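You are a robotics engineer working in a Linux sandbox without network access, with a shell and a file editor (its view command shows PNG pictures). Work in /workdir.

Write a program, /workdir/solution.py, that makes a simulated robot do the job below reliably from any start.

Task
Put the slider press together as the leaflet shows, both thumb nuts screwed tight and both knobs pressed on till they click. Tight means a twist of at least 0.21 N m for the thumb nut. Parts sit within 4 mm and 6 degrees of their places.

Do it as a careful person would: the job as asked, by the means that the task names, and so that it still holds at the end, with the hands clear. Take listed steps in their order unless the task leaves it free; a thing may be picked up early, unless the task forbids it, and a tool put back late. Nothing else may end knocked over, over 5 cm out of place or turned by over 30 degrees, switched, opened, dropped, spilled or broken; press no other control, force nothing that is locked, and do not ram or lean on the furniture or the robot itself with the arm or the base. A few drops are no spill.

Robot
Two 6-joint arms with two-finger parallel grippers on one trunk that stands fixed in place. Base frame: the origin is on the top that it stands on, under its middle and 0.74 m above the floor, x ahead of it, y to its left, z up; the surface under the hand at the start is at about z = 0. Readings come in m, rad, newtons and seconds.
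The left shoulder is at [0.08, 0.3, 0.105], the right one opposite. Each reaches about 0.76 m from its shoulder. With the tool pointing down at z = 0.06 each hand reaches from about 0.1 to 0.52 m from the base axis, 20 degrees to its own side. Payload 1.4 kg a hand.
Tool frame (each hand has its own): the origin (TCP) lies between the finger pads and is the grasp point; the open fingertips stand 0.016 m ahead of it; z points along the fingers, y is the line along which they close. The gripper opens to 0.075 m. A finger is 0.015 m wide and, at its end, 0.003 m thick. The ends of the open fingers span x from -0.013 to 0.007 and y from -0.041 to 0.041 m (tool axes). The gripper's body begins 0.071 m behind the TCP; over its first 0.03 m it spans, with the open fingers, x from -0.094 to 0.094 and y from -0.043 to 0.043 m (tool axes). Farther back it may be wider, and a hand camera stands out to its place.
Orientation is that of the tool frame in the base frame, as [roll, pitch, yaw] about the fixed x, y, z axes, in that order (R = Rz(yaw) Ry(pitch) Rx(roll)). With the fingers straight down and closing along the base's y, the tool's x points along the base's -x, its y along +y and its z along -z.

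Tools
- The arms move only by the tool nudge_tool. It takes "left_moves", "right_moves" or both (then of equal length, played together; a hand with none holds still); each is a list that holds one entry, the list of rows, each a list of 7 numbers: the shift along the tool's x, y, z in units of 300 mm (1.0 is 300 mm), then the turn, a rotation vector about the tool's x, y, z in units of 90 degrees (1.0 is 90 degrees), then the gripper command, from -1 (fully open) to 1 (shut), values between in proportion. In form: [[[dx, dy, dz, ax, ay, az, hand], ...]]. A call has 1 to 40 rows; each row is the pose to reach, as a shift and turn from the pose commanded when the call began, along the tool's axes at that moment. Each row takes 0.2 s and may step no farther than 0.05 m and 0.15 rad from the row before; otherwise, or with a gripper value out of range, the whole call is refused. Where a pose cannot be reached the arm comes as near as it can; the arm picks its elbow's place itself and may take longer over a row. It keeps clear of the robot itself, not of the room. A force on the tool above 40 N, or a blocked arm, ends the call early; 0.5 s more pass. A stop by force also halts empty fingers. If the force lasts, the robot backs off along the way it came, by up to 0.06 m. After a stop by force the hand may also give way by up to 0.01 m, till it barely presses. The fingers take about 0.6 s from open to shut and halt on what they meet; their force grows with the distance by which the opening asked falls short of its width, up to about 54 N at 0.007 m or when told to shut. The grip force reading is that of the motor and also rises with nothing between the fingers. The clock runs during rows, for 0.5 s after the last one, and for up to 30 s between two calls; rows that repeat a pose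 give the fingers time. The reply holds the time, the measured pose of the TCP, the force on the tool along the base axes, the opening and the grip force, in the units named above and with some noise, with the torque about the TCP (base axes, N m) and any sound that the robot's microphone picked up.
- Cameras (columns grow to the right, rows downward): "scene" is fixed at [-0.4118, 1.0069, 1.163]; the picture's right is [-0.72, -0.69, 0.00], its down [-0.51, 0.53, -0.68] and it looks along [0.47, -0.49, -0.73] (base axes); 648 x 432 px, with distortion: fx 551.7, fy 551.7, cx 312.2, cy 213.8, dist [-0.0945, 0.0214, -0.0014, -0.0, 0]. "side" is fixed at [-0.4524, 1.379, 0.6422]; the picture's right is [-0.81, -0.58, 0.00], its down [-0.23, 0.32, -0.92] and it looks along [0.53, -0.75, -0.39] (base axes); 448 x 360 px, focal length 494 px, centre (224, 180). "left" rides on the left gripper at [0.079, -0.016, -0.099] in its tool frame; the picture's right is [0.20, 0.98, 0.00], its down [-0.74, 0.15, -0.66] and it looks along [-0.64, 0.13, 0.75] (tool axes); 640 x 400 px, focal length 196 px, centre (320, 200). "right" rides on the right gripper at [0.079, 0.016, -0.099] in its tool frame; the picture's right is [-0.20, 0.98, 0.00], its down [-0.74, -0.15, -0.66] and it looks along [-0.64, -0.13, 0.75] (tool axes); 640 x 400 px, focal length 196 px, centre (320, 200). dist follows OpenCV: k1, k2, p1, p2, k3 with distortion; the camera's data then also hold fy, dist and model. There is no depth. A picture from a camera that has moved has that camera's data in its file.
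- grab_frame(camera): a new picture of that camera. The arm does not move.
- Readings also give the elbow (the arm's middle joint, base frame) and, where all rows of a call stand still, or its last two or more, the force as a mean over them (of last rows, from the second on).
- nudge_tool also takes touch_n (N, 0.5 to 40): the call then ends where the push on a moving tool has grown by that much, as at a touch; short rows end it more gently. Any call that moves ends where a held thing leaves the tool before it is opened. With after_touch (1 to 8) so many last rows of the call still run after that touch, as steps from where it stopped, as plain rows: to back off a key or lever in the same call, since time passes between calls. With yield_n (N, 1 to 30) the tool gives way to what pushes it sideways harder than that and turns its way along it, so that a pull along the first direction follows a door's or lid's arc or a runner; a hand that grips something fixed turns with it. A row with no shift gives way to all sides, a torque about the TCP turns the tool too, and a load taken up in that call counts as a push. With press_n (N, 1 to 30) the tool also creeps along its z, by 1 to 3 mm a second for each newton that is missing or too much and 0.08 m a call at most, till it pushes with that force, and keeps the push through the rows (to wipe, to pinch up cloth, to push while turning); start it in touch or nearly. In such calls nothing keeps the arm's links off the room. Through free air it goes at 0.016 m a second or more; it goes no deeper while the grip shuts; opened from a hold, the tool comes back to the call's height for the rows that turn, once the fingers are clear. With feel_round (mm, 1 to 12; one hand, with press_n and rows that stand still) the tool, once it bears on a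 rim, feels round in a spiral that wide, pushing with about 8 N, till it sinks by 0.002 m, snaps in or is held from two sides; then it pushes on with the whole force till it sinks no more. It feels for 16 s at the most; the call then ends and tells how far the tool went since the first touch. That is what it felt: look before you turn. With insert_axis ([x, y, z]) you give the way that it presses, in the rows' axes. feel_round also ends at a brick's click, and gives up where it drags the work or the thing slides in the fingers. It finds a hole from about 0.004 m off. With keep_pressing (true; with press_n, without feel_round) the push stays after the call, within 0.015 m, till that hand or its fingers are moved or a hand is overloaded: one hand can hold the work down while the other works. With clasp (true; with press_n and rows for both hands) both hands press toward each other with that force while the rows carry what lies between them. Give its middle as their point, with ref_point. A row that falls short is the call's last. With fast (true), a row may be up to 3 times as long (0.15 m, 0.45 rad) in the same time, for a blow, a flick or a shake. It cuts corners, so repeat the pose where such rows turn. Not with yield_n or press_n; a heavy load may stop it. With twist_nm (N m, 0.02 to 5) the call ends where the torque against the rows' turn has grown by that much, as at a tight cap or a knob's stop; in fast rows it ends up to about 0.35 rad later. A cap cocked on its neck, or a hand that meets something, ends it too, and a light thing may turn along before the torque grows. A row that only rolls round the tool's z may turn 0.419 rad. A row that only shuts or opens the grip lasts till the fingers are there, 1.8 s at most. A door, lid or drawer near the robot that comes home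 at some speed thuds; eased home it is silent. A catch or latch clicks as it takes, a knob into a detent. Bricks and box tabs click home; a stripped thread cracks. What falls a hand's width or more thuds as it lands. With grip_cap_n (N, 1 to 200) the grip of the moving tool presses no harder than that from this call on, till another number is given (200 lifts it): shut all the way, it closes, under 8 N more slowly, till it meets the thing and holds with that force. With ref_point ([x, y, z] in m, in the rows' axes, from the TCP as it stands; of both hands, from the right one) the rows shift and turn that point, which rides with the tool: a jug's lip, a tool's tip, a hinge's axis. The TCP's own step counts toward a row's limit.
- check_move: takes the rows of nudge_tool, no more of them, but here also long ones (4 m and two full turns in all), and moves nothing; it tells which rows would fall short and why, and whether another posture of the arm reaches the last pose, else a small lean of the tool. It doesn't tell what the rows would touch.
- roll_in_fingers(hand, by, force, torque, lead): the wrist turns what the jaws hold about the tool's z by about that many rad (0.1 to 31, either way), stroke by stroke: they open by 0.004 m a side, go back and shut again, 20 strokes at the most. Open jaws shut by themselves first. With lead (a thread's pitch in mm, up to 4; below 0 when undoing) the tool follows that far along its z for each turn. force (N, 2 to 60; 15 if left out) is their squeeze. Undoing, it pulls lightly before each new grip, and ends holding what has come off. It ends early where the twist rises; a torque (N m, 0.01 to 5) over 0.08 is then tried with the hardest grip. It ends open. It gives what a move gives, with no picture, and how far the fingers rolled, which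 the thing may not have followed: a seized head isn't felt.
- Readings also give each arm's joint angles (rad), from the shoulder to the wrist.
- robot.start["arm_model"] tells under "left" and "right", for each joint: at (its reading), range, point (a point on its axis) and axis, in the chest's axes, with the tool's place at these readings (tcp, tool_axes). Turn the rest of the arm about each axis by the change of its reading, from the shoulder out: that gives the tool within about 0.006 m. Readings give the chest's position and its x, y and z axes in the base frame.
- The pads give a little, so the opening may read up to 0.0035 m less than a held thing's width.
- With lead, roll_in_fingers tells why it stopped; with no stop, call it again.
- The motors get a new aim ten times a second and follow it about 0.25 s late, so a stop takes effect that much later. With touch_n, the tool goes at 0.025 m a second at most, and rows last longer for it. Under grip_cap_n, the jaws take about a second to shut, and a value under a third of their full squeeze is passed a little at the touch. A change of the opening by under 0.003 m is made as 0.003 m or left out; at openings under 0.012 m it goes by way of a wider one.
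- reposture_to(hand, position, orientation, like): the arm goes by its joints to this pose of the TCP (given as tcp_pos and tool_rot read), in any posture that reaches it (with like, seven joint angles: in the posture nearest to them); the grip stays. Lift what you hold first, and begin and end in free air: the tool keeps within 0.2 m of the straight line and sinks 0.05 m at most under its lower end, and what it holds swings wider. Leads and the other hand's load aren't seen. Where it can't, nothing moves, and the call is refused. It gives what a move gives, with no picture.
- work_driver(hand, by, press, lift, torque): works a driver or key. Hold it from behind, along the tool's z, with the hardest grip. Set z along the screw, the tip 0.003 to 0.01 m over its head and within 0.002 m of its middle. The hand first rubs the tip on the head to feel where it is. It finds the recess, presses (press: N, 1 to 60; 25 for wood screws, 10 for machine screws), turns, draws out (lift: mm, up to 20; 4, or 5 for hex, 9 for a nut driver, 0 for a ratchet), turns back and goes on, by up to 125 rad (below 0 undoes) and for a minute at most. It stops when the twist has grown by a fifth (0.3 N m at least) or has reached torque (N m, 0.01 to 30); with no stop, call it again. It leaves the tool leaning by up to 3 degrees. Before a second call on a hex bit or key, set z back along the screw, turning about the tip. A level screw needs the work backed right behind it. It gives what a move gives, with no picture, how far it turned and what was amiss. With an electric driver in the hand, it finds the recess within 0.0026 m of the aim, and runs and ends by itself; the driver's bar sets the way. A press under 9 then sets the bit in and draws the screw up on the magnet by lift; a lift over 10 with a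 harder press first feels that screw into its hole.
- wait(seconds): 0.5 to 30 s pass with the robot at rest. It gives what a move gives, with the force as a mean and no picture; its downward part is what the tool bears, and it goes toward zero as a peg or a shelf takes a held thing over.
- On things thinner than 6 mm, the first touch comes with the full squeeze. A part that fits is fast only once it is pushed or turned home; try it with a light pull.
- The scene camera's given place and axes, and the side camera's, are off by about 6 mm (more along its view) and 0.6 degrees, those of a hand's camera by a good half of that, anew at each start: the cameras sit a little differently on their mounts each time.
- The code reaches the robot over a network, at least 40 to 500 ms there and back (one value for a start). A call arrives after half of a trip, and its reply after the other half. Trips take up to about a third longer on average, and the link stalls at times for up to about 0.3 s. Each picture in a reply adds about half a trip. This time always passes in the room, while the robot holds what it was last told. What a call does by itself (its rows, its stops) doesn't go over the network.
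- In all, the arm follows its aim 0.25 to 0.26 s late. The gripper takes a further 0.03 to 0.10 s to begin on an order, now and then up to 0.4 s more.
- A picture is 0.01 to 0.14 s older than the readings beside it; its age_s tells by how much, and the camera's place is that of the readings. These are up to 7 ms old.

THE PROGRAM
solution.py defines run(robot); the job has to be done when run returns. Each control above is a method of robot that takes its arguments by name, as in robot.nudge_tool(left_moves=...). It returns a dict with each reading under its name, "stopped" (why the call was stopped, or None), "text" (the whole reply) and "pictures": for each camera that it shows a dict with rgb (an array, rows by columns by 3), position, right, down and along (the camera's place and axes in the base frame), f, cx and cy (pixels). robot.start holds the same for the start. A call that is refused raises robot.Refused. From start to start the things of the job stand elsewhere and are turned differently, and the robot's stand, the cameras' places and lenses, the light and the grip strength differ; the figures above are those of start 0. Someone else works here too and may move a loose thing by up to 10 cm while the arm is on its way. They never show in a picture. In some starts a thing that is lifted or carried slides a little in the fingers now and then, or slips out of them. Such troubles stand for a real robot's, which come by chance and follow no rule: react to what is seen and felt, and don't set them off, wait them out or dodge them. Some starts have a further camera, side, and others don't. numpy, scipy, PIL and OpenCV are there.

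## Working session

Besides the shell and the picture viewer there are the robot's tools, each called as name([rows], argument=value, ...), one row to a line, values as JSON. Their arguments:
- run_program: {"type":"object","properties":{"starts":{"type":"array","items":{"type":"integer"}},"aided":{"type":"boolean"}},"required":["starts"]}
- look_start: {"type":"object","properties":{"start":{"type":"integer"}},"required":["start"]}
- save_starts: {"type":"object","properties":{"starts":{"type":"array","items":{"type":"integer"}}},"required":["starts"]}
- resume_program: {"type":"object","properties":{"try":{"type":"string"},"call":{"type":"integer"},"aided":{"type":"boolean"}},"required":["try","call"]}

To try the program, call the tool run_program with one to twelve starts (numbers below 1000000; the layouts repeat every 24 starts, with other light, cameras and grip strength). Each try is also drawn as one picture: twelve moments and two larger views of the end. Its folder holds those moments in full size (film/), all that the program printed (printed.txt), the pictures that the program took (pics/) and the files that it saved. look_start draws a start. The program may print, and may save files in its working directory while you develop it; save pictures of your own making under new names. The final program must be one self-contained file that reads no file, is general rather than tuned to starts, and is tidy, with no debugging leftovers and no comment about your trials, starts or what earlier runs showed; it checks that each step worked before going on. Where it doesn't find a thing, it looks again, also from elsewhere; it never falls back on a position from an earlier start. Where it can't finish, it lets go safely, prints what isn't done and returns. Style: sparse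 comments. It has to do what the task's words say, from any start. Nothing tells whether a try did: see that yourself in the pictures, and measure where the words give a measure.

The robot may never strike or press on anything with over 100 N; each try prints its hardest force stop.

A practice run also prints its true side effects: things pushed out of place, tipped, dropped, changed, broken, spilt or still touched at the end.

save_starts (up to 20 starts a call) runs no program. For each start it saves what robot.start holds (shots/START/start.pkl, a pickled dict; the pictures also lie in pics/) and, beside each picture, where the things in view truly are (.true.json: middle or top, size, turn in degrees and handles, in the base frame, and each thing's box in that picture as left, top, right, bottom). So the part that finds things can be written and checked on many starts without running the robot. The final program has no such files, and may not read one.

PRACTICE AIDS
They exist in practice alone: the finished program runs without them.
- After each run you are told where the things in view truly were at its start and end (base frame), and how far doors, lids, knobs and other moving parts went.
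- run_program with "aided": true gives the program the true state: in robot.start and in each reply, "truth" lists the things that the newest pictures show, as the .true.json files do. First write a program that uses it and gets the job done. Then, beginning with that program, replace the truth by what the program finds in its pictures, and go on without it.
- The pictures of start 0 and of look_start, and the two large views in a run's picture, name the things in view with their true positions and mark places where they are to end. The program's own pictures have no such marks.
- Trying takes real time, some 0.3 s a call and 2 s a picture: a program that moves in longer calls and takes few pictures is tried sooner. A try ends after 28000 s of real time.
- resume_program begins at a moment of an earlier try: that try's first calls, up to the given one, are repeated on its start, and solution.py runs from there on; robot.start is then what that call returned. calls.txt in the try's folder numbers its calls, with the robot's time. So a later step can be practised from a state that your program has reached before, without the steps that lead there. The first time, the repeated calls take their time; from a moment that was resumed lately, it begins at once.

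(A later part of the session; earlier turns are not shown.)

```bash
cd /workdir; ls; ls src dev runs; wc -l src/* dev/*
```

```text
dev
pics
runs
shots
solution.py
src
start0
tmp
dev:
armfit.py
ba.py
build.py
core0.py
crops.py
dbg.py
e1.py
e10.py
e11.py
e2.py
e3.py
e4.py
e5.py
e6.py
e6a.py
e7.py
e8.py
e9.py
lib.py
mont.py
t1.py
t2.py
t_cal.py
t_carve.py
t_dims.py
t_f0.py
t_f1.py
t_f2.py
t_geo.py
t_kin.py
t_leaf.py
v0.py

runs:
003_start2
004_start2
005_start12
005_start17
006_start20
007_start20
008_start12
008_start20
009_start20
010_start20
011_start1
012_start1
013_start1
014_start25
015_start25
016_start25
017_start25
018_start25

src:
a_geom.py
b_arm.py
c_vision.py
d_calib.py
e_parts.py
f_world.py
g_motion.py
h_fit.py
j_plan.py
m_job.py
   161 src/a_geom.py
   134 src/b_arm.py
   139 src/c_vision.py
   153 src/d_calib.py
   124 src/e_parts.py
   137 src/f_world.py
    94 src/g_motion.py
    50 src/h_fit.py
    60 src/j_plan.py
    84 src/m_job.py
    32 dev/armfit.py
    48 dev/ba.py
     4 dev/build.py
    71 dev/core0.py
    19 dev/crops.py
    77 dev/dbg.py
    20 dev/e1.py
    11 dev/e10.py
    32 dev/e11.py
    31 dev/e2.py
    38 dev/e3.py
    40 dev/e4.py
    16 dev/e5.py
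    45 dev/e6.py
    36 dev/e6a.py
     9 dev/e7.py
    32 dev/e8.py
    32 dev/e9.py
    53 dev/lib.py
    12 dev/mont.py
    11 dev/t1.py
     4 dev/t2.py
    37 dev/t_cal.py
    21 dev/t_carve.py
    21 dev/t_dims.py
     9 dev/t_f0.py
    26 dev/t_f1.py
    49 dev/t_f2.py
    45 dev/t_geo.py
    17 dev/t_kin.py
    27 dev/t_leaf.py
    48 dev/v0.py
  2109 total
```

```bash
cd /workdir; cat src/a_geom.py src/b_arm.py
```

```text
"""Assembles the slider press: discs, rings, plungers, bridge, thumb nuts, bushes, knobs.

Units are m and rad. The hand cameras first survey the table and calibrate both arms against
the press base and the boards; every part is then found, gripped, measured in the fingers,
fitted and checked by camera.
"""
import copy

import cv2
import numpy as np
from scipy.sparse.csgraph import dijkstra

UP = np.array([0., 0., 1.])
deg = np.radians
norm = np.linalg.norm


# ---------------------------------------------------------------- geometry

def unit(v):
    return v / (norm(v, axis=-1, keepdims=True) + 1e-12)


def rot(v):
    return cv2.Rodrigues(np.asarray(v, float))[0]


def rotvec(R):
    w = np.array([R[2, 1] - R[1, 2], R[0, 2] - R[2, 0], R[1, 0] - R[0, 1]]) / 2
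    s, c = norm(w), (np.trace(R) - 1) / 2
    if s < 1e-6:
        return w if c > 0 else cv2.Rodrigues(np.ascontiguousarray(R))[0].ravel()
    return w * np.arctan2(s, c) / s


def about(axis, angle):
    """Rotation matrices about a coordinate axis, for any array of angles."""
    angle = np.asarray(angle, float)
    R = np.zeros(angle.shape + (3, 3))
    a, b = (axis + 1) % 3, (axis + 2) % 3
    R[..., axis, axis] = 1
    R[..., a, a] = R[..., b, b] = np.cos(angle)
    R[..., b, a] = np.sin(angle)
    R[..., a, b] = -np.sin(angle)
    return R


def pose(R=np.eye(3), p=(0, 0, 0)):
    R, p = np.asarray(R), np.asarray(p)
    T = np.zeros(np.broadcast_shapes(R.shape[:-2], p.shape[:-1]) + (4, 4))
    T[..., :3, :3], T[..., :3, 3], T[..., 3, 3] = R, p, 1
    return T


def inv(T):
    R = np.swapaxes(T[..., :3, :3], -1, -2)
    return pose(R, -(R @ T[..., :3, 3:])[..., 0])


def apply(T, X):
    return np.asarray(X) @ np.swapaxes(T[..., :3, :3], -1, -2) + (T[..., None, :3, 3] if T.ndim > 2 else T[:3, 3])


def shifted(T, d):
    return pose(T[..., :3, :3], T[..., :3, 3] + d)


def moved(T, x):
    """T shifted by x[:3] and turned about its own origin by x[3:], both along the base axes."""
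    return pose(rot(x[3:6]) @ T[:3, :3], T[:3, 3] + x[:3])


def motion(A, B):
    """The x for which moved(A, x) is B."""
    return np.r_[B[:3, 3] - A[:3, 3], rotvec(B[:3, :3] @ A[:3, :3].T)]


def turn_onto(a, b):
    w = np.cross(a, b)
    if norm(w) < 1e-9:
        return np.eye(3) if a @ b > 0 else rot(np.pi * unit(np.cross(a, [1, .1, .2])))
    return rot(unit(w) * np.arctan2(norm(w), a @ b))


def angle_between(a, b):
    return np.arctan2(norm(np.cross(a, b), axis=-1), np.sum(a * b, axis=-1))


def wrap(a):
    return (a + np.pi) % (2 * np.pi) - np.pi


DOWN = np.diag([-1., 1., -1.])


def tool(yaw, pitch=0., roll=0.):
    """Tool orientation: fingers down, then leaning towards yaw by pitch, then rolled."""
    return about(2, yaw) @ about(1, -np.asarray(pitch)) @ DOWN @ about(2, roll)


# ---------------------------------------------------------------- kinematics
# Joints here: swing, shoulder, elbow, wrist pitch, wrist lean, roll; the same for both arms.

SHOULDER = np.array([.02, 0, .105])
UPPER_ARM, FOREARM, FOREARM_BEND, WRIST = .264, .252, .2405, .074
HAND = np.array([.044, 0, .1664])


def chain(j):
    """Tool pose, joint points and joint axes in the frame of the arm's foot."""
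    j = np.asarray(j)
    swing = about(2, j[..., 0])
    out, side = swing[..., 0], swing[..., 1]

    def link(length, angle):
        return length * (np.sin(angle)[..., None] * out + np.cos(angle)[..., None] * UP)

    pitch = j[..., 1] + j[..., 2] + j[..., 3]
    shoulder = swing @ SHOULDER
    elbow = shoulder + link(UPPER_ARM, j[..., 1])
    wrist = elbow + link(FOREARM, j[..., 1] + j[..., 2] - FOREARM_BEND)
    hub = wrist + link(WRIST, pitch)
    pitched = swing @ about(1, pitch - np.pi)
    leaned = pitched @ about(0, j[..., 4])
    R = leaned @ about(2, j[..., 5]) @ DOWN
    points = np.stack([0 * out, shoulder, elbow, wrist, hub, hub], -2)
    axes = np.stack([swing[..., 2], side, side, side, pitched[..., 0], leaned[..., 2]], -2)
    return pose(R, hub + R @ HAND), points, axes


def joints_for(T):
    """Joint angles for tool poses in the frame of the arm's foot; nan where out of reach."""
    R = T[..., :3, :3]
    hub = T[..., :3, 3] - R @ HAND
    swing = np.arctan2(hub[..., 1], hub[..., 0])
    M = about(2, -swing) @ R @ DOWN
    tip = np.arctan2(M[..., 0, 2], M[..., 2, 2])
    lean = -np.arcsin(np.clip(M[..., 1, 2], -1, 1))
    roll = np.arctan2(M[..., 1, 0], M[..., 1, 1])
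    pitch = tip + np.pi
    r = np.hypot(hub[..., 0], hub[..., 1]) - SHOULDER[0] - WRIST * np.sin(pitch)
    z = hub[..., 2] - SHOULDER[2] - WRIST * np.cos(pitch)
    c = (r * r + z * z - UPPER_ARM ** 2 - FOREARM ** 2) / (2 * UPPER_ARM * FOREARM)
    bend = np.where(np.abs(c) < 1, np.arccos(np.clip(c, -1, 1)), np.nan)
    shoulder = np.arctan2(r, z) - np.arctan2(FOREARM * np.sin(bend), UPPER_ARM + FOREARM * np.cos(bend))
    elbow = bend + FOREARM_BEND
    return np.stack([swing, shoulder, elbow, pitch - shoulder - elbow, lean, roll], -1)


def jacobian(points, axes, p):
    return np.concatenate([np.cross(axes, p[..., None, :] - points), axes], -1).swapaxes(-1, -2)


def gravity_torque(j):
    T, P, A = chain(j)
    hand = T[..., :3, 3] + T[..., :3, :3] @ [-.035, 0, -.08]
    middles = [(P[..., k, :] + P[..., k + 1, :]) / 2 for k in (1, 2, 3, 4)] + [hand]
    torque = np.zeros(np.shape(j))
    for k, (mass, c) in enumerate(zip((1.4, 1., .45, .4, .8), middles), 2):
        torque[..., :k] += np.sum(A * np.cross(c[..., None, :] - P, -9.81 * mass * UP), -1)[..., :k]
    return torque


# ---------------------------------------------------------------- arms

class Trouble(Exception):
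    """A step did not work."""


class Lost(Trouble):
    """A part is no longer where it was thought to be."""

    def __init__(self, part, why):
        super().__init__(f'a {part.shape.name} {why}')
        self.part = part


# What separates the true arm from its readings: foot pose, joint zeros, sag per N m,
# play (swing, lean, roll) and the camera's seat, each with its expected spread.
FOOT, ZERO, SAG, PLAY, SEAT = slice(0, 6), slice(6, 12), slice(12, 16), slice(16, 19), slice(19, 25)
SPREAD = np.r_[[.008] * 3, [.02] * 3, [.03] * 6, .002, .004, .01, .02, [.002, .003, .004], [.0004] * 3, [.008] * 3]

# A finger in slices: z, far edge (x) and thickness; its near edge is at FINGER_FRONT.
FINGER = np.array([[.016, -.004, .0025], [-.009, -.025, .0068], [-.04, -.055, .0188], [-.053, -.094, .025],
                   [-.072, -.094, .025]])
FINGER_FRONT, OPEN = .007, .075


def on_finger(X, side, width):
    return X * [1, side, 1] + [0, side * width / 2, 0]


def cover_finger():
    balls, z = [], .0147
    while z > -.068:
        back, r = (np.interp(-z, -FINGER[:, 0], c) for c in (FINGER[:, 1], FINGER[:, 2] / 2))
        count = 2 + int((FINGER_FRONT - back - 2 * r) / max(.007, 1.8 * r))
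        balls += [(x, r, z, r) for x in np.linspace(back + r, FINGER_FRONT - r, count)]
        z -= max(.006, 1.5 * r)
    return np.array(balls + [(x, y, z, .006) for x in (-.092, .005) for y, z in ((.002, -.055), (.023, -.055), (.023, -.07))])


FINGER_BALLS = cover_finger()
PALM_BALLS = np.array([(x, y, -.076, .017) for x in (-.082, -.056, -.03, -.004) for y in (-.03, 0, .03)]
                      + [(-.082, y, -.097, .017) for y in (-.03, 0, .03)]
                      + [(x, y, z, .007) for x, z in ((-.091, -.073), (-.091, -.104), (.005, -.085)) for y in (-.04, .04)]
                      + [(-.044, 0, -.12, .036), (-.044, 0, -.166, .042)]
                      + [(.085, -.016, -.108, .023), (.05, -.01, -.122, .018), (.015, 0, -.122, .018)])


class Kinematics:
    def __init__(self, start, name):
        self.name, self.side = name, 1 if name == 'left' else -1
        model = start['arm_model'][name]
        self.foot = pose(p=[model['point'][0][0], model['point'][0][1], 0])
        ends = np.array([self.own_joints(q) for q in np.array(model['range']).T])
        self.low, self.high = ends.min(0), ends.max(0)
        self.error = np.zeros(len(SPREAD))
        self.swung = 0.
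        self.j = None
        self.read(start)
        picture = start['pictures'][name]
        U, _, V = np.linalg.svd(np.array([picture['right'], picture['down'], picture['along']]).T)
        self.camera_seat = inv(self.reading) @ pose(U @ V, picture['position'])

    def own_joints(self, q):
        return np.array([-self.side * q[0], q[1], q[3], q[4], self.side * (q[5] - np.pi / 2), self.side * q[6]])

    def read(self, reply):
        roll, pitch, yaw = reply[self.name + '_tool_rot']
        self.reading = pose(about(2, yaw) @ about(1, pitch) @ about(0, roll), reply[self.name + '_tcp_pos'])
        j = self.own_joints(reply[self.name + '_joint angles'])
        T, points, axes = chain(j)
        weight = np.array([5., 5, 5, 1, 1, 1])
        J = jacobian(points, axes, T[:3, 3]) * weight[:, None]
        j = j + np.linalg.solve(J.T @ J + np.eye(6), J.T @ (weight * motion(self.foot @ T, self.reading)))
        if self.j is not None:
            self.swung = np.clip(self.swung + (j[0] - self.j[0]) / .004, -1, 1)
        self.j = j
        self.width = reply[self.name + '_grip_width']

    @staticmethod
    def slack(j, swung=0.):
        """How each joint answers to its zero, sag and play."""
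        torque = gravity_torque(j)
        M = np.zeros(np.shape(j) + (13,))
        M[..., range(6), range(6)] = 1
        M[..., range(1, 5), range(6, 10)] = torque[..., 1:5] - [5, 6, 1, 0]
        M[..., 0, 10] = swung
        M[..., [4, 5], [11, 12]] = np.tanh(torque[..., 4:] / .04)
        return M

    def true_foot(self):
        return moved(self.foot, self.error[FOOT])

    def true_joints(self, j, swung=0.):
        return j + self.slack(j, swung) @ self.error[6:19]

    def tool_pose(self, j, swung=0.):
        return self.true_foot() @ chain(self.true_joints(j, swung))[0]

    def joints(self, T):
        """The readings at which the tool truly stands at T; nan where it cannot."""
        true = joints_for(inv(self.true_foot()) @ T)
        j = true - self.error[ZERO]
        for _ in range(2):
            j = j + true - self.true_joints(j)
        return j

    def spare(self, j):
        """Distance from the nearest joint limit or from the stretched elbow."""
        low = np.maximum(self.low, [-9, -9, FOREARM_BEND + .25, -9, -9, -9])
        return np.nan_to_num(np.minimum(j - low, self.high - j).min(-1), nan=-1.)

    def camera_in_tool(self):
        return moved(np.eye(4), self.error[SEAT]) @ self.camera_seat

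    def camera_pose(self, j, swung):
        """The camera's true pose, and its derivative by the arm's errors."""
        slack, foot = self.slack(j, swung), self.true_foot()
        T, points, axes = chain(j + slack @ self.error[6:19])
        T = foot @ T
        C = T @ self.camera_in_tool()
        J = np.zeros((6, len(SPREAD)))
        J[:, FOOT] = np.eye(6)
        J[:3, 3:6] = np.cross(np.eye(3), C[:3, 3] - foot[:3, 3]).T
        J[:, 6:19] = jacobian(apply(foot, points), axes @ foot[:3, :3].T, C[:3, 3]) @ slack
        J[:, SEAT] = np.kron(np.eye(2), T[:3, :3])
        J[:3, 22:] = np.cross(T[:3, :3].T, C[:3, 3] - T[:3, 3]).T
        return C, J

    def hand_balls(self, width):
        """Balls (x, y, z, radius) that cover the hand, in the tool frame."""
        fingers = [np.c_[on_finger(FINGER_BALLS[:, :3], side, width), FINGER_BALLS[:, 3]] for side in (-1, 1)]
        return np.vstack(fingers + [PALM_BALLS * [1, self.side, 1, 1]])
```

```bash
cd /workdir; cat src/c_vision.py src/d_calib.py src/e_parts.py
```

```text
# ---------------------------------------------------------------- pictures

def sample(image, uv):
    uv = uv.astype(np.float32)
    return cv2.remap(image, uv[..., 0], uv[..., 1], cv2.INTER_LINEAR, borderMode=cv2.BORDER_CONSTANT)


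def ramp(x, a, b):
    return np.clip((x - a) / (b - a), 0, 1)


def colour_map(rgb, colour):
    r, g, b = np.moveaxis(rgb, -1, 0)
    if colour == 'red':
        return ramp((r - np.maximum(g, b)) / (r + 20), .2, .45)
    if colour == 'blue':
        return ramp((b - r) / (b + 20), .2, .4)
    if colour == 'yellow':
        return ramp((np.minimum(r, 1.4 * g) - b) / (r + 20), .3, .55) * ramp(g / (r + 1), .4, .55)
    if colour == 'black':
        return ramp(rgb.max(-1), 125, 85) * ramp(rgb.max(-1) - rgb.min(-1), 45, 25)


class View:
    """A picture from a hand camera, with the camera's pose in the base frame."""

    def __init__(self, arm, picture):
        self.arm, self.j, self.swung, self.width = arm, arm.j.copy(), arm.swung, arm.width
        self.raw = np.asarray(picture['rgb'])
        self.f, self.centre = picture['f'], np.array([picture['cx'], picture['cy']]) - .5
        self.rgb = cv2.GaussianBlur(self.raw.astype(np.float32), (0, 0), .7)
        self.maps = {}
        self.deviation = np.zeros(6)
        self.update()
        self.mask_hand()

    def mask_hand(self):
        own, hand = self.from_tool(), np.zeros(self.raw.shape[:2], np.uint8)
        slices = [[(x, y, z) for x in (max(back, -.065), FINGER_FRONT) for y in (0, thick)] for z, back, thick in FINGER]
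        solids = [on_finger(np.vstack(pair), side, self.width) for pair in zip(slices, slices[1:]) for side in (-1, 1)]
        solids.append(np.array([(x, y, z) for x, z in ((-.094, -.076), (.01, -.058), (.01, -.11)) for y in (-.043, .043)]))
        for X in solids:
            cv2.fillConvexPoly(hand, cv2.convexHull(np.round(own.project(X) * 8).astype(np.int32)), 1, shift=3)
        hand[[0, -1]] = hand[:, [0, -1]] = 1
        self.free = 1 - cv2.dilate(hand, np.ones((3, 3))).astype(np.float32)

    def from_tool(self):
        """The same picture with the camera's pose in the tool frame."""
        own = copy.copy(self)
        own.C = self.arm.camera_in_tool()
        return own

    @property
    def eye(self):
        return self.C[:3, 3]

    def update(self):
        C, self.by_error = self.arm.camera_pose(self.j, self.swung)
        self.C = moved(C, self.deviation)

    def map(self, colour):
        if colour not in self.maps:
            self.maps[colour] = colour_map(self.rgb, colour).astype(np.float32)
        return self.maps[colour]

    def project(self, X):
        Y = (X - self.eye) @ self.C[:3, :3]
        return np.where(Y[..., 2:] > .02, self.f * Y[..., :2] / np.maximum(Y[..., 2:], .02) + self.centre, -99)

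    def sees(self, X):
        return sample(self.free, self.project(X).reshape(1, -1, 2)).reshape(X.shape[:-1]) > .99

    def rays(self, uv):
        return np.concatenate([(uv - self.centre) / self.f, np.ones(uv.shape[:-1] + (1,))], -1) @ self.C[:3, :3].T

    def find_edges(self, X, outward, reach, colour=None, inside=True):
        """Looks across a predicted outline for its edge; gives offsets, strengths and picture normals."""
        uv, n = self.project(X), unit((outward @ self.C[:3, :3])[:, :2])
        s = np.arange(-reach - 3, reach + 3.01, .5)
        grid = uv[:, None] + n[:, None] * s[:, None]
        rgb, free = sample(self.rgb, grid), sample(self.free, grid)
        slope = norm(rgb[:, 7:-5] - rgb[:, 5:-7], axis=2)
        valid = (free[:, :-12] > .99) & (free[:, 12:] > .99)
        seen = valid[:, valid.shape[1] // 2].copy()
        if colour:
            m = sample(self.map(colour), grid)
            m = m if inside else 1 - m
            valid &= np.minimum(m[:, :-12], m[:, 2:-10]) - np.maximum(m[:, 12:], m[:, 10:-2]) > .4
        valid[:, 1:-1] &= (slope[:, 1:-1] >= slope[:, :-2]) & (slope[:, 1:-1] >= slope[:, 2:])
        valid[:, [0, -1]] = False
        s = s[6:-6]
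        best = np.argmax(valid * slope * np.exp(-.5 * (s / reach) ** 2), 1)
        i, k = np.arange(len(X)), np.clip(best, 1, len(s) - 2)
        a, b, c = slope[i, k - 1], slope[i, k], slope[i, k + 1]
        offset = s[k] + .25 * np.clip((a - c) / np.minimum(a - 2 * b + c, -1e-6), -1, 1)
        return uv + n * offset[:, None], n, b * valid[i, best], seen

    def misfit(self, X, uv, n):
        """Distances of projected points from their edges, and the derivative by each point."""
        Y = (X - self.eye) @ self.C[:3, :3]
        z = np.maximum(Y[:, 2:], .02)
        r = np.sum((self.f * Y[:, :2] / z + self.centre - uv) * n, 1)
        return r, self.f / z * np.c_[n, -np.sum(n * Y[:, :2] / z, 1)] @ self.C[:3, :3].T


def by_motion(gradient, X, origin):
    return np.c_[gradient, np.cross(X - origin, gradient)]


# ---------------------------------------------------------------- outlines
# An outline is a set of points on a thing's visible edges, with the direction across each edge.

def across(X, tangent, outward, eye):
    m = unit(np.cross(X - eye, tangent))
    return m * np.sign(np.sum(m * outward, -1, keepdims=True))


def slab_outline(half, z0, z1, rounding, eye, step):
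    corners = np.array([[1, -1], [1, 1], [-1, 1], [-1, -1]]) * (np.array(half) - rounding)
    points, normals = [], []
    for a, b in zip(corners, np.roll(corners, -1, 0)):
        t = np.r_[unit(b - a), 0]
        out = np.cross(t, UP)
        facing = (eye[:2] - a) @ out[:2] > 0
        s = np.linspace(.04, .96, max(2, round(norm(b - a) / step)))[:, None]
        X = np.c_[a + (b - a) * s, np.full(len(s), z0 + rounding if facing else z1 - rounding)]
        m = across(X, t, out + (-UP if facing else UP), eye)
        points.append(X + rounding * m)
        normals.append(m)
    return np.vstack(points), np.vstack(normals)


def circle_outline(centre, radius, eye, n=24):
    a = (np.arange(n) + .5) * 2 * np.pi / n
    out = np.c_[np.cos(a), np.sin(a), 0 * a]
    X = centre + radius * out
    return X, across(X, np.cross(UP, out), out, eye)


# ---------------------------------------------------------------- calibration

BASE_HALF, BASE_BOTTOM, BASE_TOP, ROUNDING = (.0648, .1297), .003, .019, .003
PAD_Y, PAD_RADIUS, PAD_TOP = .042, .0258, .025
BOARD_HALF, BOARD_TOP = .1375, .008
PICTURE_SPREAD = np.r_[[.0005] * 3, [.002] * 3]
# Straight stretches of a finger's outline: both ends (mm), the outward side and the points to use.
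FINGER_EDGES = [((6.6, 3.3, 11), (6.5, 5.9, -3), (0, 1, 0), 4), ((6.9, 7.8, -14.1), (6.9, 19.6, -42.1), (0, 1, 0), 8),
                ((-10.4, -.1, 8.1), (-38.7, 1.4, -24.6), (-.3, -1, .3), 10), ((7.3, .3, 13), (7.3, 1.4, 13), (.5, 0, 1), 1)]


def seat_camera(arm, views):
    """Finds from the open fingers' outline where the camera sits on the hand."""
    lines = [(np.array(a) + np.subtract(b, a) * (k + .5) / n, np.subtract(b, a), out)
             for a, b, out, n in FINGER_EDGES for k in range(n)]
    points, tangents, outward = np.array(lines).swapaxes(0, 1)
    for reach in (16, 10, 5, 3, 2, 2):
        rows = []
        for view in views:
            own = view.from_tool()
            own.free = np.ones_like(own.free)
            for side in (-1, 1):
                X = on_finger(points / 1000, side, view.width)
                m = across(X, tangents * [1, side, 1], outward * [1, side, 1], own.eye)
                uv, n, strength, _ = own.find_edges(X, m, reach, 'black')
                r, g = own.misfit(X, uv, n)
                rows.append((np.c_[g, r] / np.hypot(max(.3, reach / 4), r)[:, None])[strength > 15])
        J = np.vstack(rows + [np.eye(3, 4) / .005])
        arm.camera_seat = shifted(arm.camera_seat, np.linalg.lstsq(J[:, :3], J[:, 3], rcond=None)[0])
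    for view in views:
        view.update()
        view.mask_hand()


class Landmark:
    """The press base or a board: x, y, yaw and how far it is from being square."""

    def __init__(self, colour, x, y, yaw):
        self.colour, self.state = colour, np.array([x, y, yaw, 0.])

    @property
    def T(self):
        return pose(about(2, self.state[2]), [*self.state[:2], 0])

    @property
    def half(self):
        return np.array(BASE_HALF) if self.colour == 'red' else BOARD_HALF + self.state[3] * np.array([1, -1])

    def outlines(self, eye):
        if self.colour == 'blue':
            return [(*slab_outline(self.half, 0, BOARD_TOP, ROUNDING, eye, .015), True)]
        pads = [(*circle_outline([0, y, PAD_TOP], PAD_RADIUS, eye), False) for y in (-PAD_Y, PAD_Y)]
        return [(*slab_outline(BASE_HALF, BASE_BOTTOM, BASE_TOP, ROUNDING, eye, .008), True)] + pads

    def match(self, view, reach):
        T, found = self.T, []
        for X, m, inside in self.outlines(apply(inv(T), view.eye)):
            uv, n, strength, _ = view.find_edges(apply(T, X), m @ T[:3, :3].T, reach, self.colour, inside)
            good = (strength > 8) & (norm(apply(T, X) - view.eye, axis=1) < .7)
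            found.append((X[good], uv[good], n[good]))
        return [np.vstack(part) for part in zip(*found)]

    def misfit(self, view, X, uv, n):
        """Edge distances with their derivatives by the camera's pose and by the own state."""
        T = self.T
        W = apply(T, X)
        r, g = view.misfit(W, uv, n)
        own = by_motion(g, W, T[:3, 3])[:, [0, 1, 5]]
        stretch = np.sum(g @ T[:3, :3] * X * [1, -1, 0], 1) / BOARD_HALF * (self.colour == 'blue')
        return r, -by_motion(g, W, view.eye), np.c_[own, stretch]


class TableGrid:
    def __init__(self, step):
        self.step = step
        self.xy = np.stack(np.meshgrid(np.arange(-.1, .8, step), np.arange(-.9, 1., step), indexing='ij'), -1)

    def at(self, z):
        return np.concatenate([self.xy, np.full(self.xy.shape[:2] + (1,), z)], -1)

    def vote(self, views, image_of, z):
        """The mean of a picture quantity over the views that see each point at height z."""
        X, total, weight = self.at(z), 0, 0
        for view in views:
            uv = view.project(X)
            w = sample(view.free, uv) * ramp(norm(X - view.eye, axis=-1), .65, .3)
            total, weight = total + w * sample(image_of(view), uv), weight + w
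        return (total / np.maximum(weight, .3)).astype(np.float32), weight


def find_landmarks(views):
    grid, marks = TableGrid(.008), []
    k = np.arange(-28, 29) * grid.step
    offsets = np.stack(np.meshgrid(k, k, indexing='ij'), -1)
    for colour, half, z, count in (('red', BASE_HALF, BASE_TOP, 1), ('blue', [BOARD_HALF] * 2, BOARD_TOP, 2)):
        votes = grid.vote(views, lambda v: v.map(colour), z)[0]
        yaws, scores = deg(np.arange(-90, 90, 4)), []
        for yaw in yaws:
            beyond = (np.abs(offsets @ about(2, yaw)[:2, :2]) - half).max(-1)
            inner, band = beyond < 0, (beyond > 0) & (beyond < .03)
            scores.append(cv2.filter2D(votes, -1, (inner / inner.sum() - .7 * band / band.sum()).astype(np.float32),
                                       borderType=cv2.BORDER_CONSTANT))
        scores = np.array(scores)
        for _ in range(count):
            a, i, j = np.unravel_index(scores.argmax(), scores.shape)
            if scores[a, i, j] > .25:
                marks.append(Landmark(colour, *grid.xy[i, j], yaws[a]))
            scores[:, norm(grid.xy - grid.xy[i, j], axis=-1) < .25] = 0
    return marks


def calibrate(arms, marks, views, reaches):
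    """Fits both arms' errors and the landmarks' places to the edges in all views."""
    n = len(SPREAD)
    size = 2 * n + 4 * len(marks)
    for reach in reaches:
        matches = [[mark.match(view, reach) for mark in marks] for view in views]
        noise = max(.4, reach / 5)
        for _ in range(3):
            H = np.diag(np.r_[SPREAD, SPREAD, [.05, .05, .2, .003] * len(marks)] ** -2.)
            b = -H @ np.r_[arms[0].error, arms[1].error, np.zeros(size - 2 * n)]
            own = []
            for view, found in zip(views, matches):
                rows, first = [], n * arms.index(view.arm)
                for k, (mark, edges) in enumerate(zip(marks, found)):
                    r, by_camera, by_mark = mark.misfit(view, *edges)
                    J = np.zeros((len(r), size + 7))
                    J[:, first:first + n] = by_camera @ view.by_error
                    J[:, 2 * n + 4 * k:2 * n + 4 * k + 4] = by_mark
                    J[:, size:] = np.c_[by_camera, -r]
                    rows.append(J / (2 * np.hypot(noise, r))[:, None])
                J = np.vstack(rows)
                M = J.T @ J
                M[size:-1, size:-1] += np.diag(PICTURE_SPREAD ** -2.)
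                M[size:-1, -1] -= view.deviation / PICTURE_SPREAD ** 2
                S = np.linalg.solve(M[size:-1, size:-1], M[size:-1])
                M = M[:size] - M[:size, size:-1] @ S
                H, b = H + M[:, :size], b + M[:, -1]
                own.append(S)
            x = np.linalg.solve(H, b)
            for k, arm in enumerate(arms):
                arm.error += x[k * n:(k + 1) * n]
            for k, mark in enumerate(marks):
                step = x[2 * n + 4 * k:2 * n + 4 * k + 4]
                mark.state += step
                for found in matches:
                    found[k][0] *= 1 + step[3] * np.array([1, -1, 0]) / BOARD_HALF
            for view, S in zip(views, own):
                view.deviation += S[:, -1] - S[:, :size] @ x
                view.update()
    return matches


# ---------------------------------------------------------------- parts
# A part's origin is the middle of its underside when it stands as the leaflet shows it.

class Round:
    """A turned part: a stack of (bore radius, radius, bottom, top)."""

    def __init__(self, name, colour, stack):
        self.name, self.colour, self.stack = name, colour, np.array(stack)
        self.radius, self.height = self.stack[:, 1].max(), self.stack[:, 3].max()
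        a = np.arange(16) * np.pi / 8
        self.hull = np.vstack([np.c_[r * np.cos(a), r * np.sin(a), z + 0 * a]
                               for _, r, z0, z1 in self.stack for z in np.linspace(z0, z1, 2 + int((z1 - z0) / .02))])

    def distance(self, X):
        r, z = np.hypot(X[..., 0], X[..., 1]), X[..., 2]
        return np.min([corner_distance(r - b, np.abs(z - (z0 + z1) / 2) - (z1 - z0) / 2)
                       for _, b, z0, z1 in self.stack], 0)

    def hides(self, X, eye):
        d = eye - X
        X = X + .0006 * unit(d)
        dz = np.where(np.abs(d[:, 2]) < 1e-9, 1e-9, d[:, 2])
        a, b, c = np.sum(d[:, :2] ** 2, 1) + 1e-12, np.sum(X[:, :2] * d[:, :2], 1), np.sum(X[:, :2] ** 2, 1)
        bore, radius, z0, z1 = self.stack.T[..., None]
        ends = (np.stack([z0 + 1e-4, z1 - 1e-4]) - X[:, 2]) / dz
        t0, t1 = np.clip(ends.min(0), 0, 1), np.clip(ends.max(0), 0, 1)
        t = np.stack([np.clip(-b / a, t0, t1), t0, t1])
        r = np.sqrt(np.maximum(a * t * t + 2 * b * t + c, 0))
        return np.any((t1 > t0) & (r[0] < radius - 2e-4) & (r.max(0) > bore + 2e-4), 0)

    def outline(self, eye, step=.003):
        pieces = []
        for k, (bore, radius, z0, z1) in enumerate(self.stack):
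            for z, beside in ((z0, k - 1), (z1, k + 1)):
                other = self.stack[beside] if 0 <= beside < len(self.stack) else (-1, -1)
                for r, same, sign in ((radius, other[1], 1), (bore, other[0], -1)):
                    if r > 0 and r != same:
                        X, m = circle_outline([0, 0, z], r, eye, int(np.clip(6.3 * r / step, 8, 40)))
                        pieces.append((X, sign * m))
            away = np.hypot(*eye[:2])
            if away > 1.2 * radius:
                z = np.linspace(z0, z1, 2 + int((z1 - z0) / step / 1.5) + 1)[1:-1, None]
                for a in np.arctan2(eye[1], eye[0]) + np.arccos(radius / away) * np.array([-1, 1]):
                    out = np.array([np.cos(a), np.sin(a), 0])
                    pieces.append((radius * out + z * UP, out + 0 * z))
        X, m = (np.vstack(p) for p in zip(*pieces))
        seen = ~self.hides(X, eye)
        return X[seen], m[seen]


class Block:
    def __init__(self, name, half, height, colour=None, holes=(), rounding=ROUNDING):
        self.name, self.half, self.height, self.colour, self.holes = name, np.array(half), height, colour, holes
        self.radius, self.rounding = norm(half), rounding
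        steps = [np.linspace(-h, h, 2 + int(h / .008)) for h in half]
        self.hull = np.stack(np.meshgrid(*steps, [0, height]), -1).reshape(-1, 3)

    def distance(self, X):
        flat = corner_distance(np.abs(X[..., 0]) - self.half[0], np.abs(X[..., 1]) - self.half[1])
        return corner_distance(flat, np.abs(X[..., 2] - self.height / 2) - self.height / 2)

    def hides(self, X, eye):
        d = eye - X
        X = X + .001 * unit(d)
        ends = (np.array([[*-self.half, 0], [*self.half, self.height]])[:, None] - X) / np.where(d == 0, 1e-9, d)
        return np.maximum(ends.min(0).max(1), 0) < np.minimum(ends.max(0).min(1), 1)

    def outline(self, eye, step=.003):
        if eye[2] < self.height / 2:
            X, m = self.outline(eye * [1, 1, -1] + self.height * UP, step)
            return X * [1, 1, -1] + self.height * UP, m * [1, 1, -1]
        pieces = [slab_outline(self.half, 0, self.height, self.rounding, eye, 1.5 * step)]
        for y, r in self.holes:
            X, m = circle_outline([0, y, self.height], r, eye, int(np.clip(6.3 * r / step, 10, 24)))
            pieces.append((X, -m))
        return tuple(np.vstack(p) for p in zip(*pieces))


def corner_distance(a, b):
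    return np.hypot(np.maximum(a, 0), np.maximum(b, 0)) + np.minimum(np.maximum(a, b), 0)


POST_Y, POST_SHOULDER, POST_TOP = .106, .103, .129
DISC = Round('disc', 'white', [(0, .0255, 0, .012)])
RING = Round('ring', None, [(.027, .03, 0, .042)])
PLUNGER = Round('plunger', 'white', [(0, .0255, 0, .012), (0, .006, .012, .106)])
NUT = Round('thumb nut', None, [(.004, .0145, 0, .015)])
BUSH = Round('bush', 'yellow', [(.0066, .0105, 0, .016), (.0066, .014, .016, .022)])
KNOB = Round('knob', 'black', [(.0062, .012, 0, .016), (0, .017, .016, .033)])
BRIDGE = Block('bridge', (.018, .124), .012, 'red', [(-POST_Y, .0047), (-PAD_Y, .011), (PAD_Y, .011), (POST_Y, .0047)], .001)
POST = Round('post', None, [(0, .008, BASE_TOP, POST_SHOULDER), (0, .004, POST_SHOULDER, POST_TOP)])
PAD = Round('pad', None, [(0, PAD_RADIUS, BASE_TOP, PAD_TOP), (0, .003, PAD_TOP, .03)])


class Thing:
    def __init__(self, shape, T):
        self.shape, self.T = shape, T
        self.fitted = False

    @property
    def axis(self):
        return self.T[:3, 2]

    @property
    def middle(self):
        return apply(self.T, [0, 0, self.shape.height / 2])

    @property
    def bounds(self):
        X = apply(self.T, self.shape.hull)
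        return X.min(0) - .002, X.max(0) + .002

    def distance(self, X):
        return self.shape.distance(apply(inv(self.T), X))

    def may_hide(self, other, eye):
        size = sum(np.hypot(t.shape.radius, t.shape.height / 2) for t in (self, other))
        return capsule_distance(self.middle, eye, other.middle) < size

    def hides(self, X, eye):
        back = inv(self.T)
        return self.shape.hides(apply(back, X), apply(back, eye))
```

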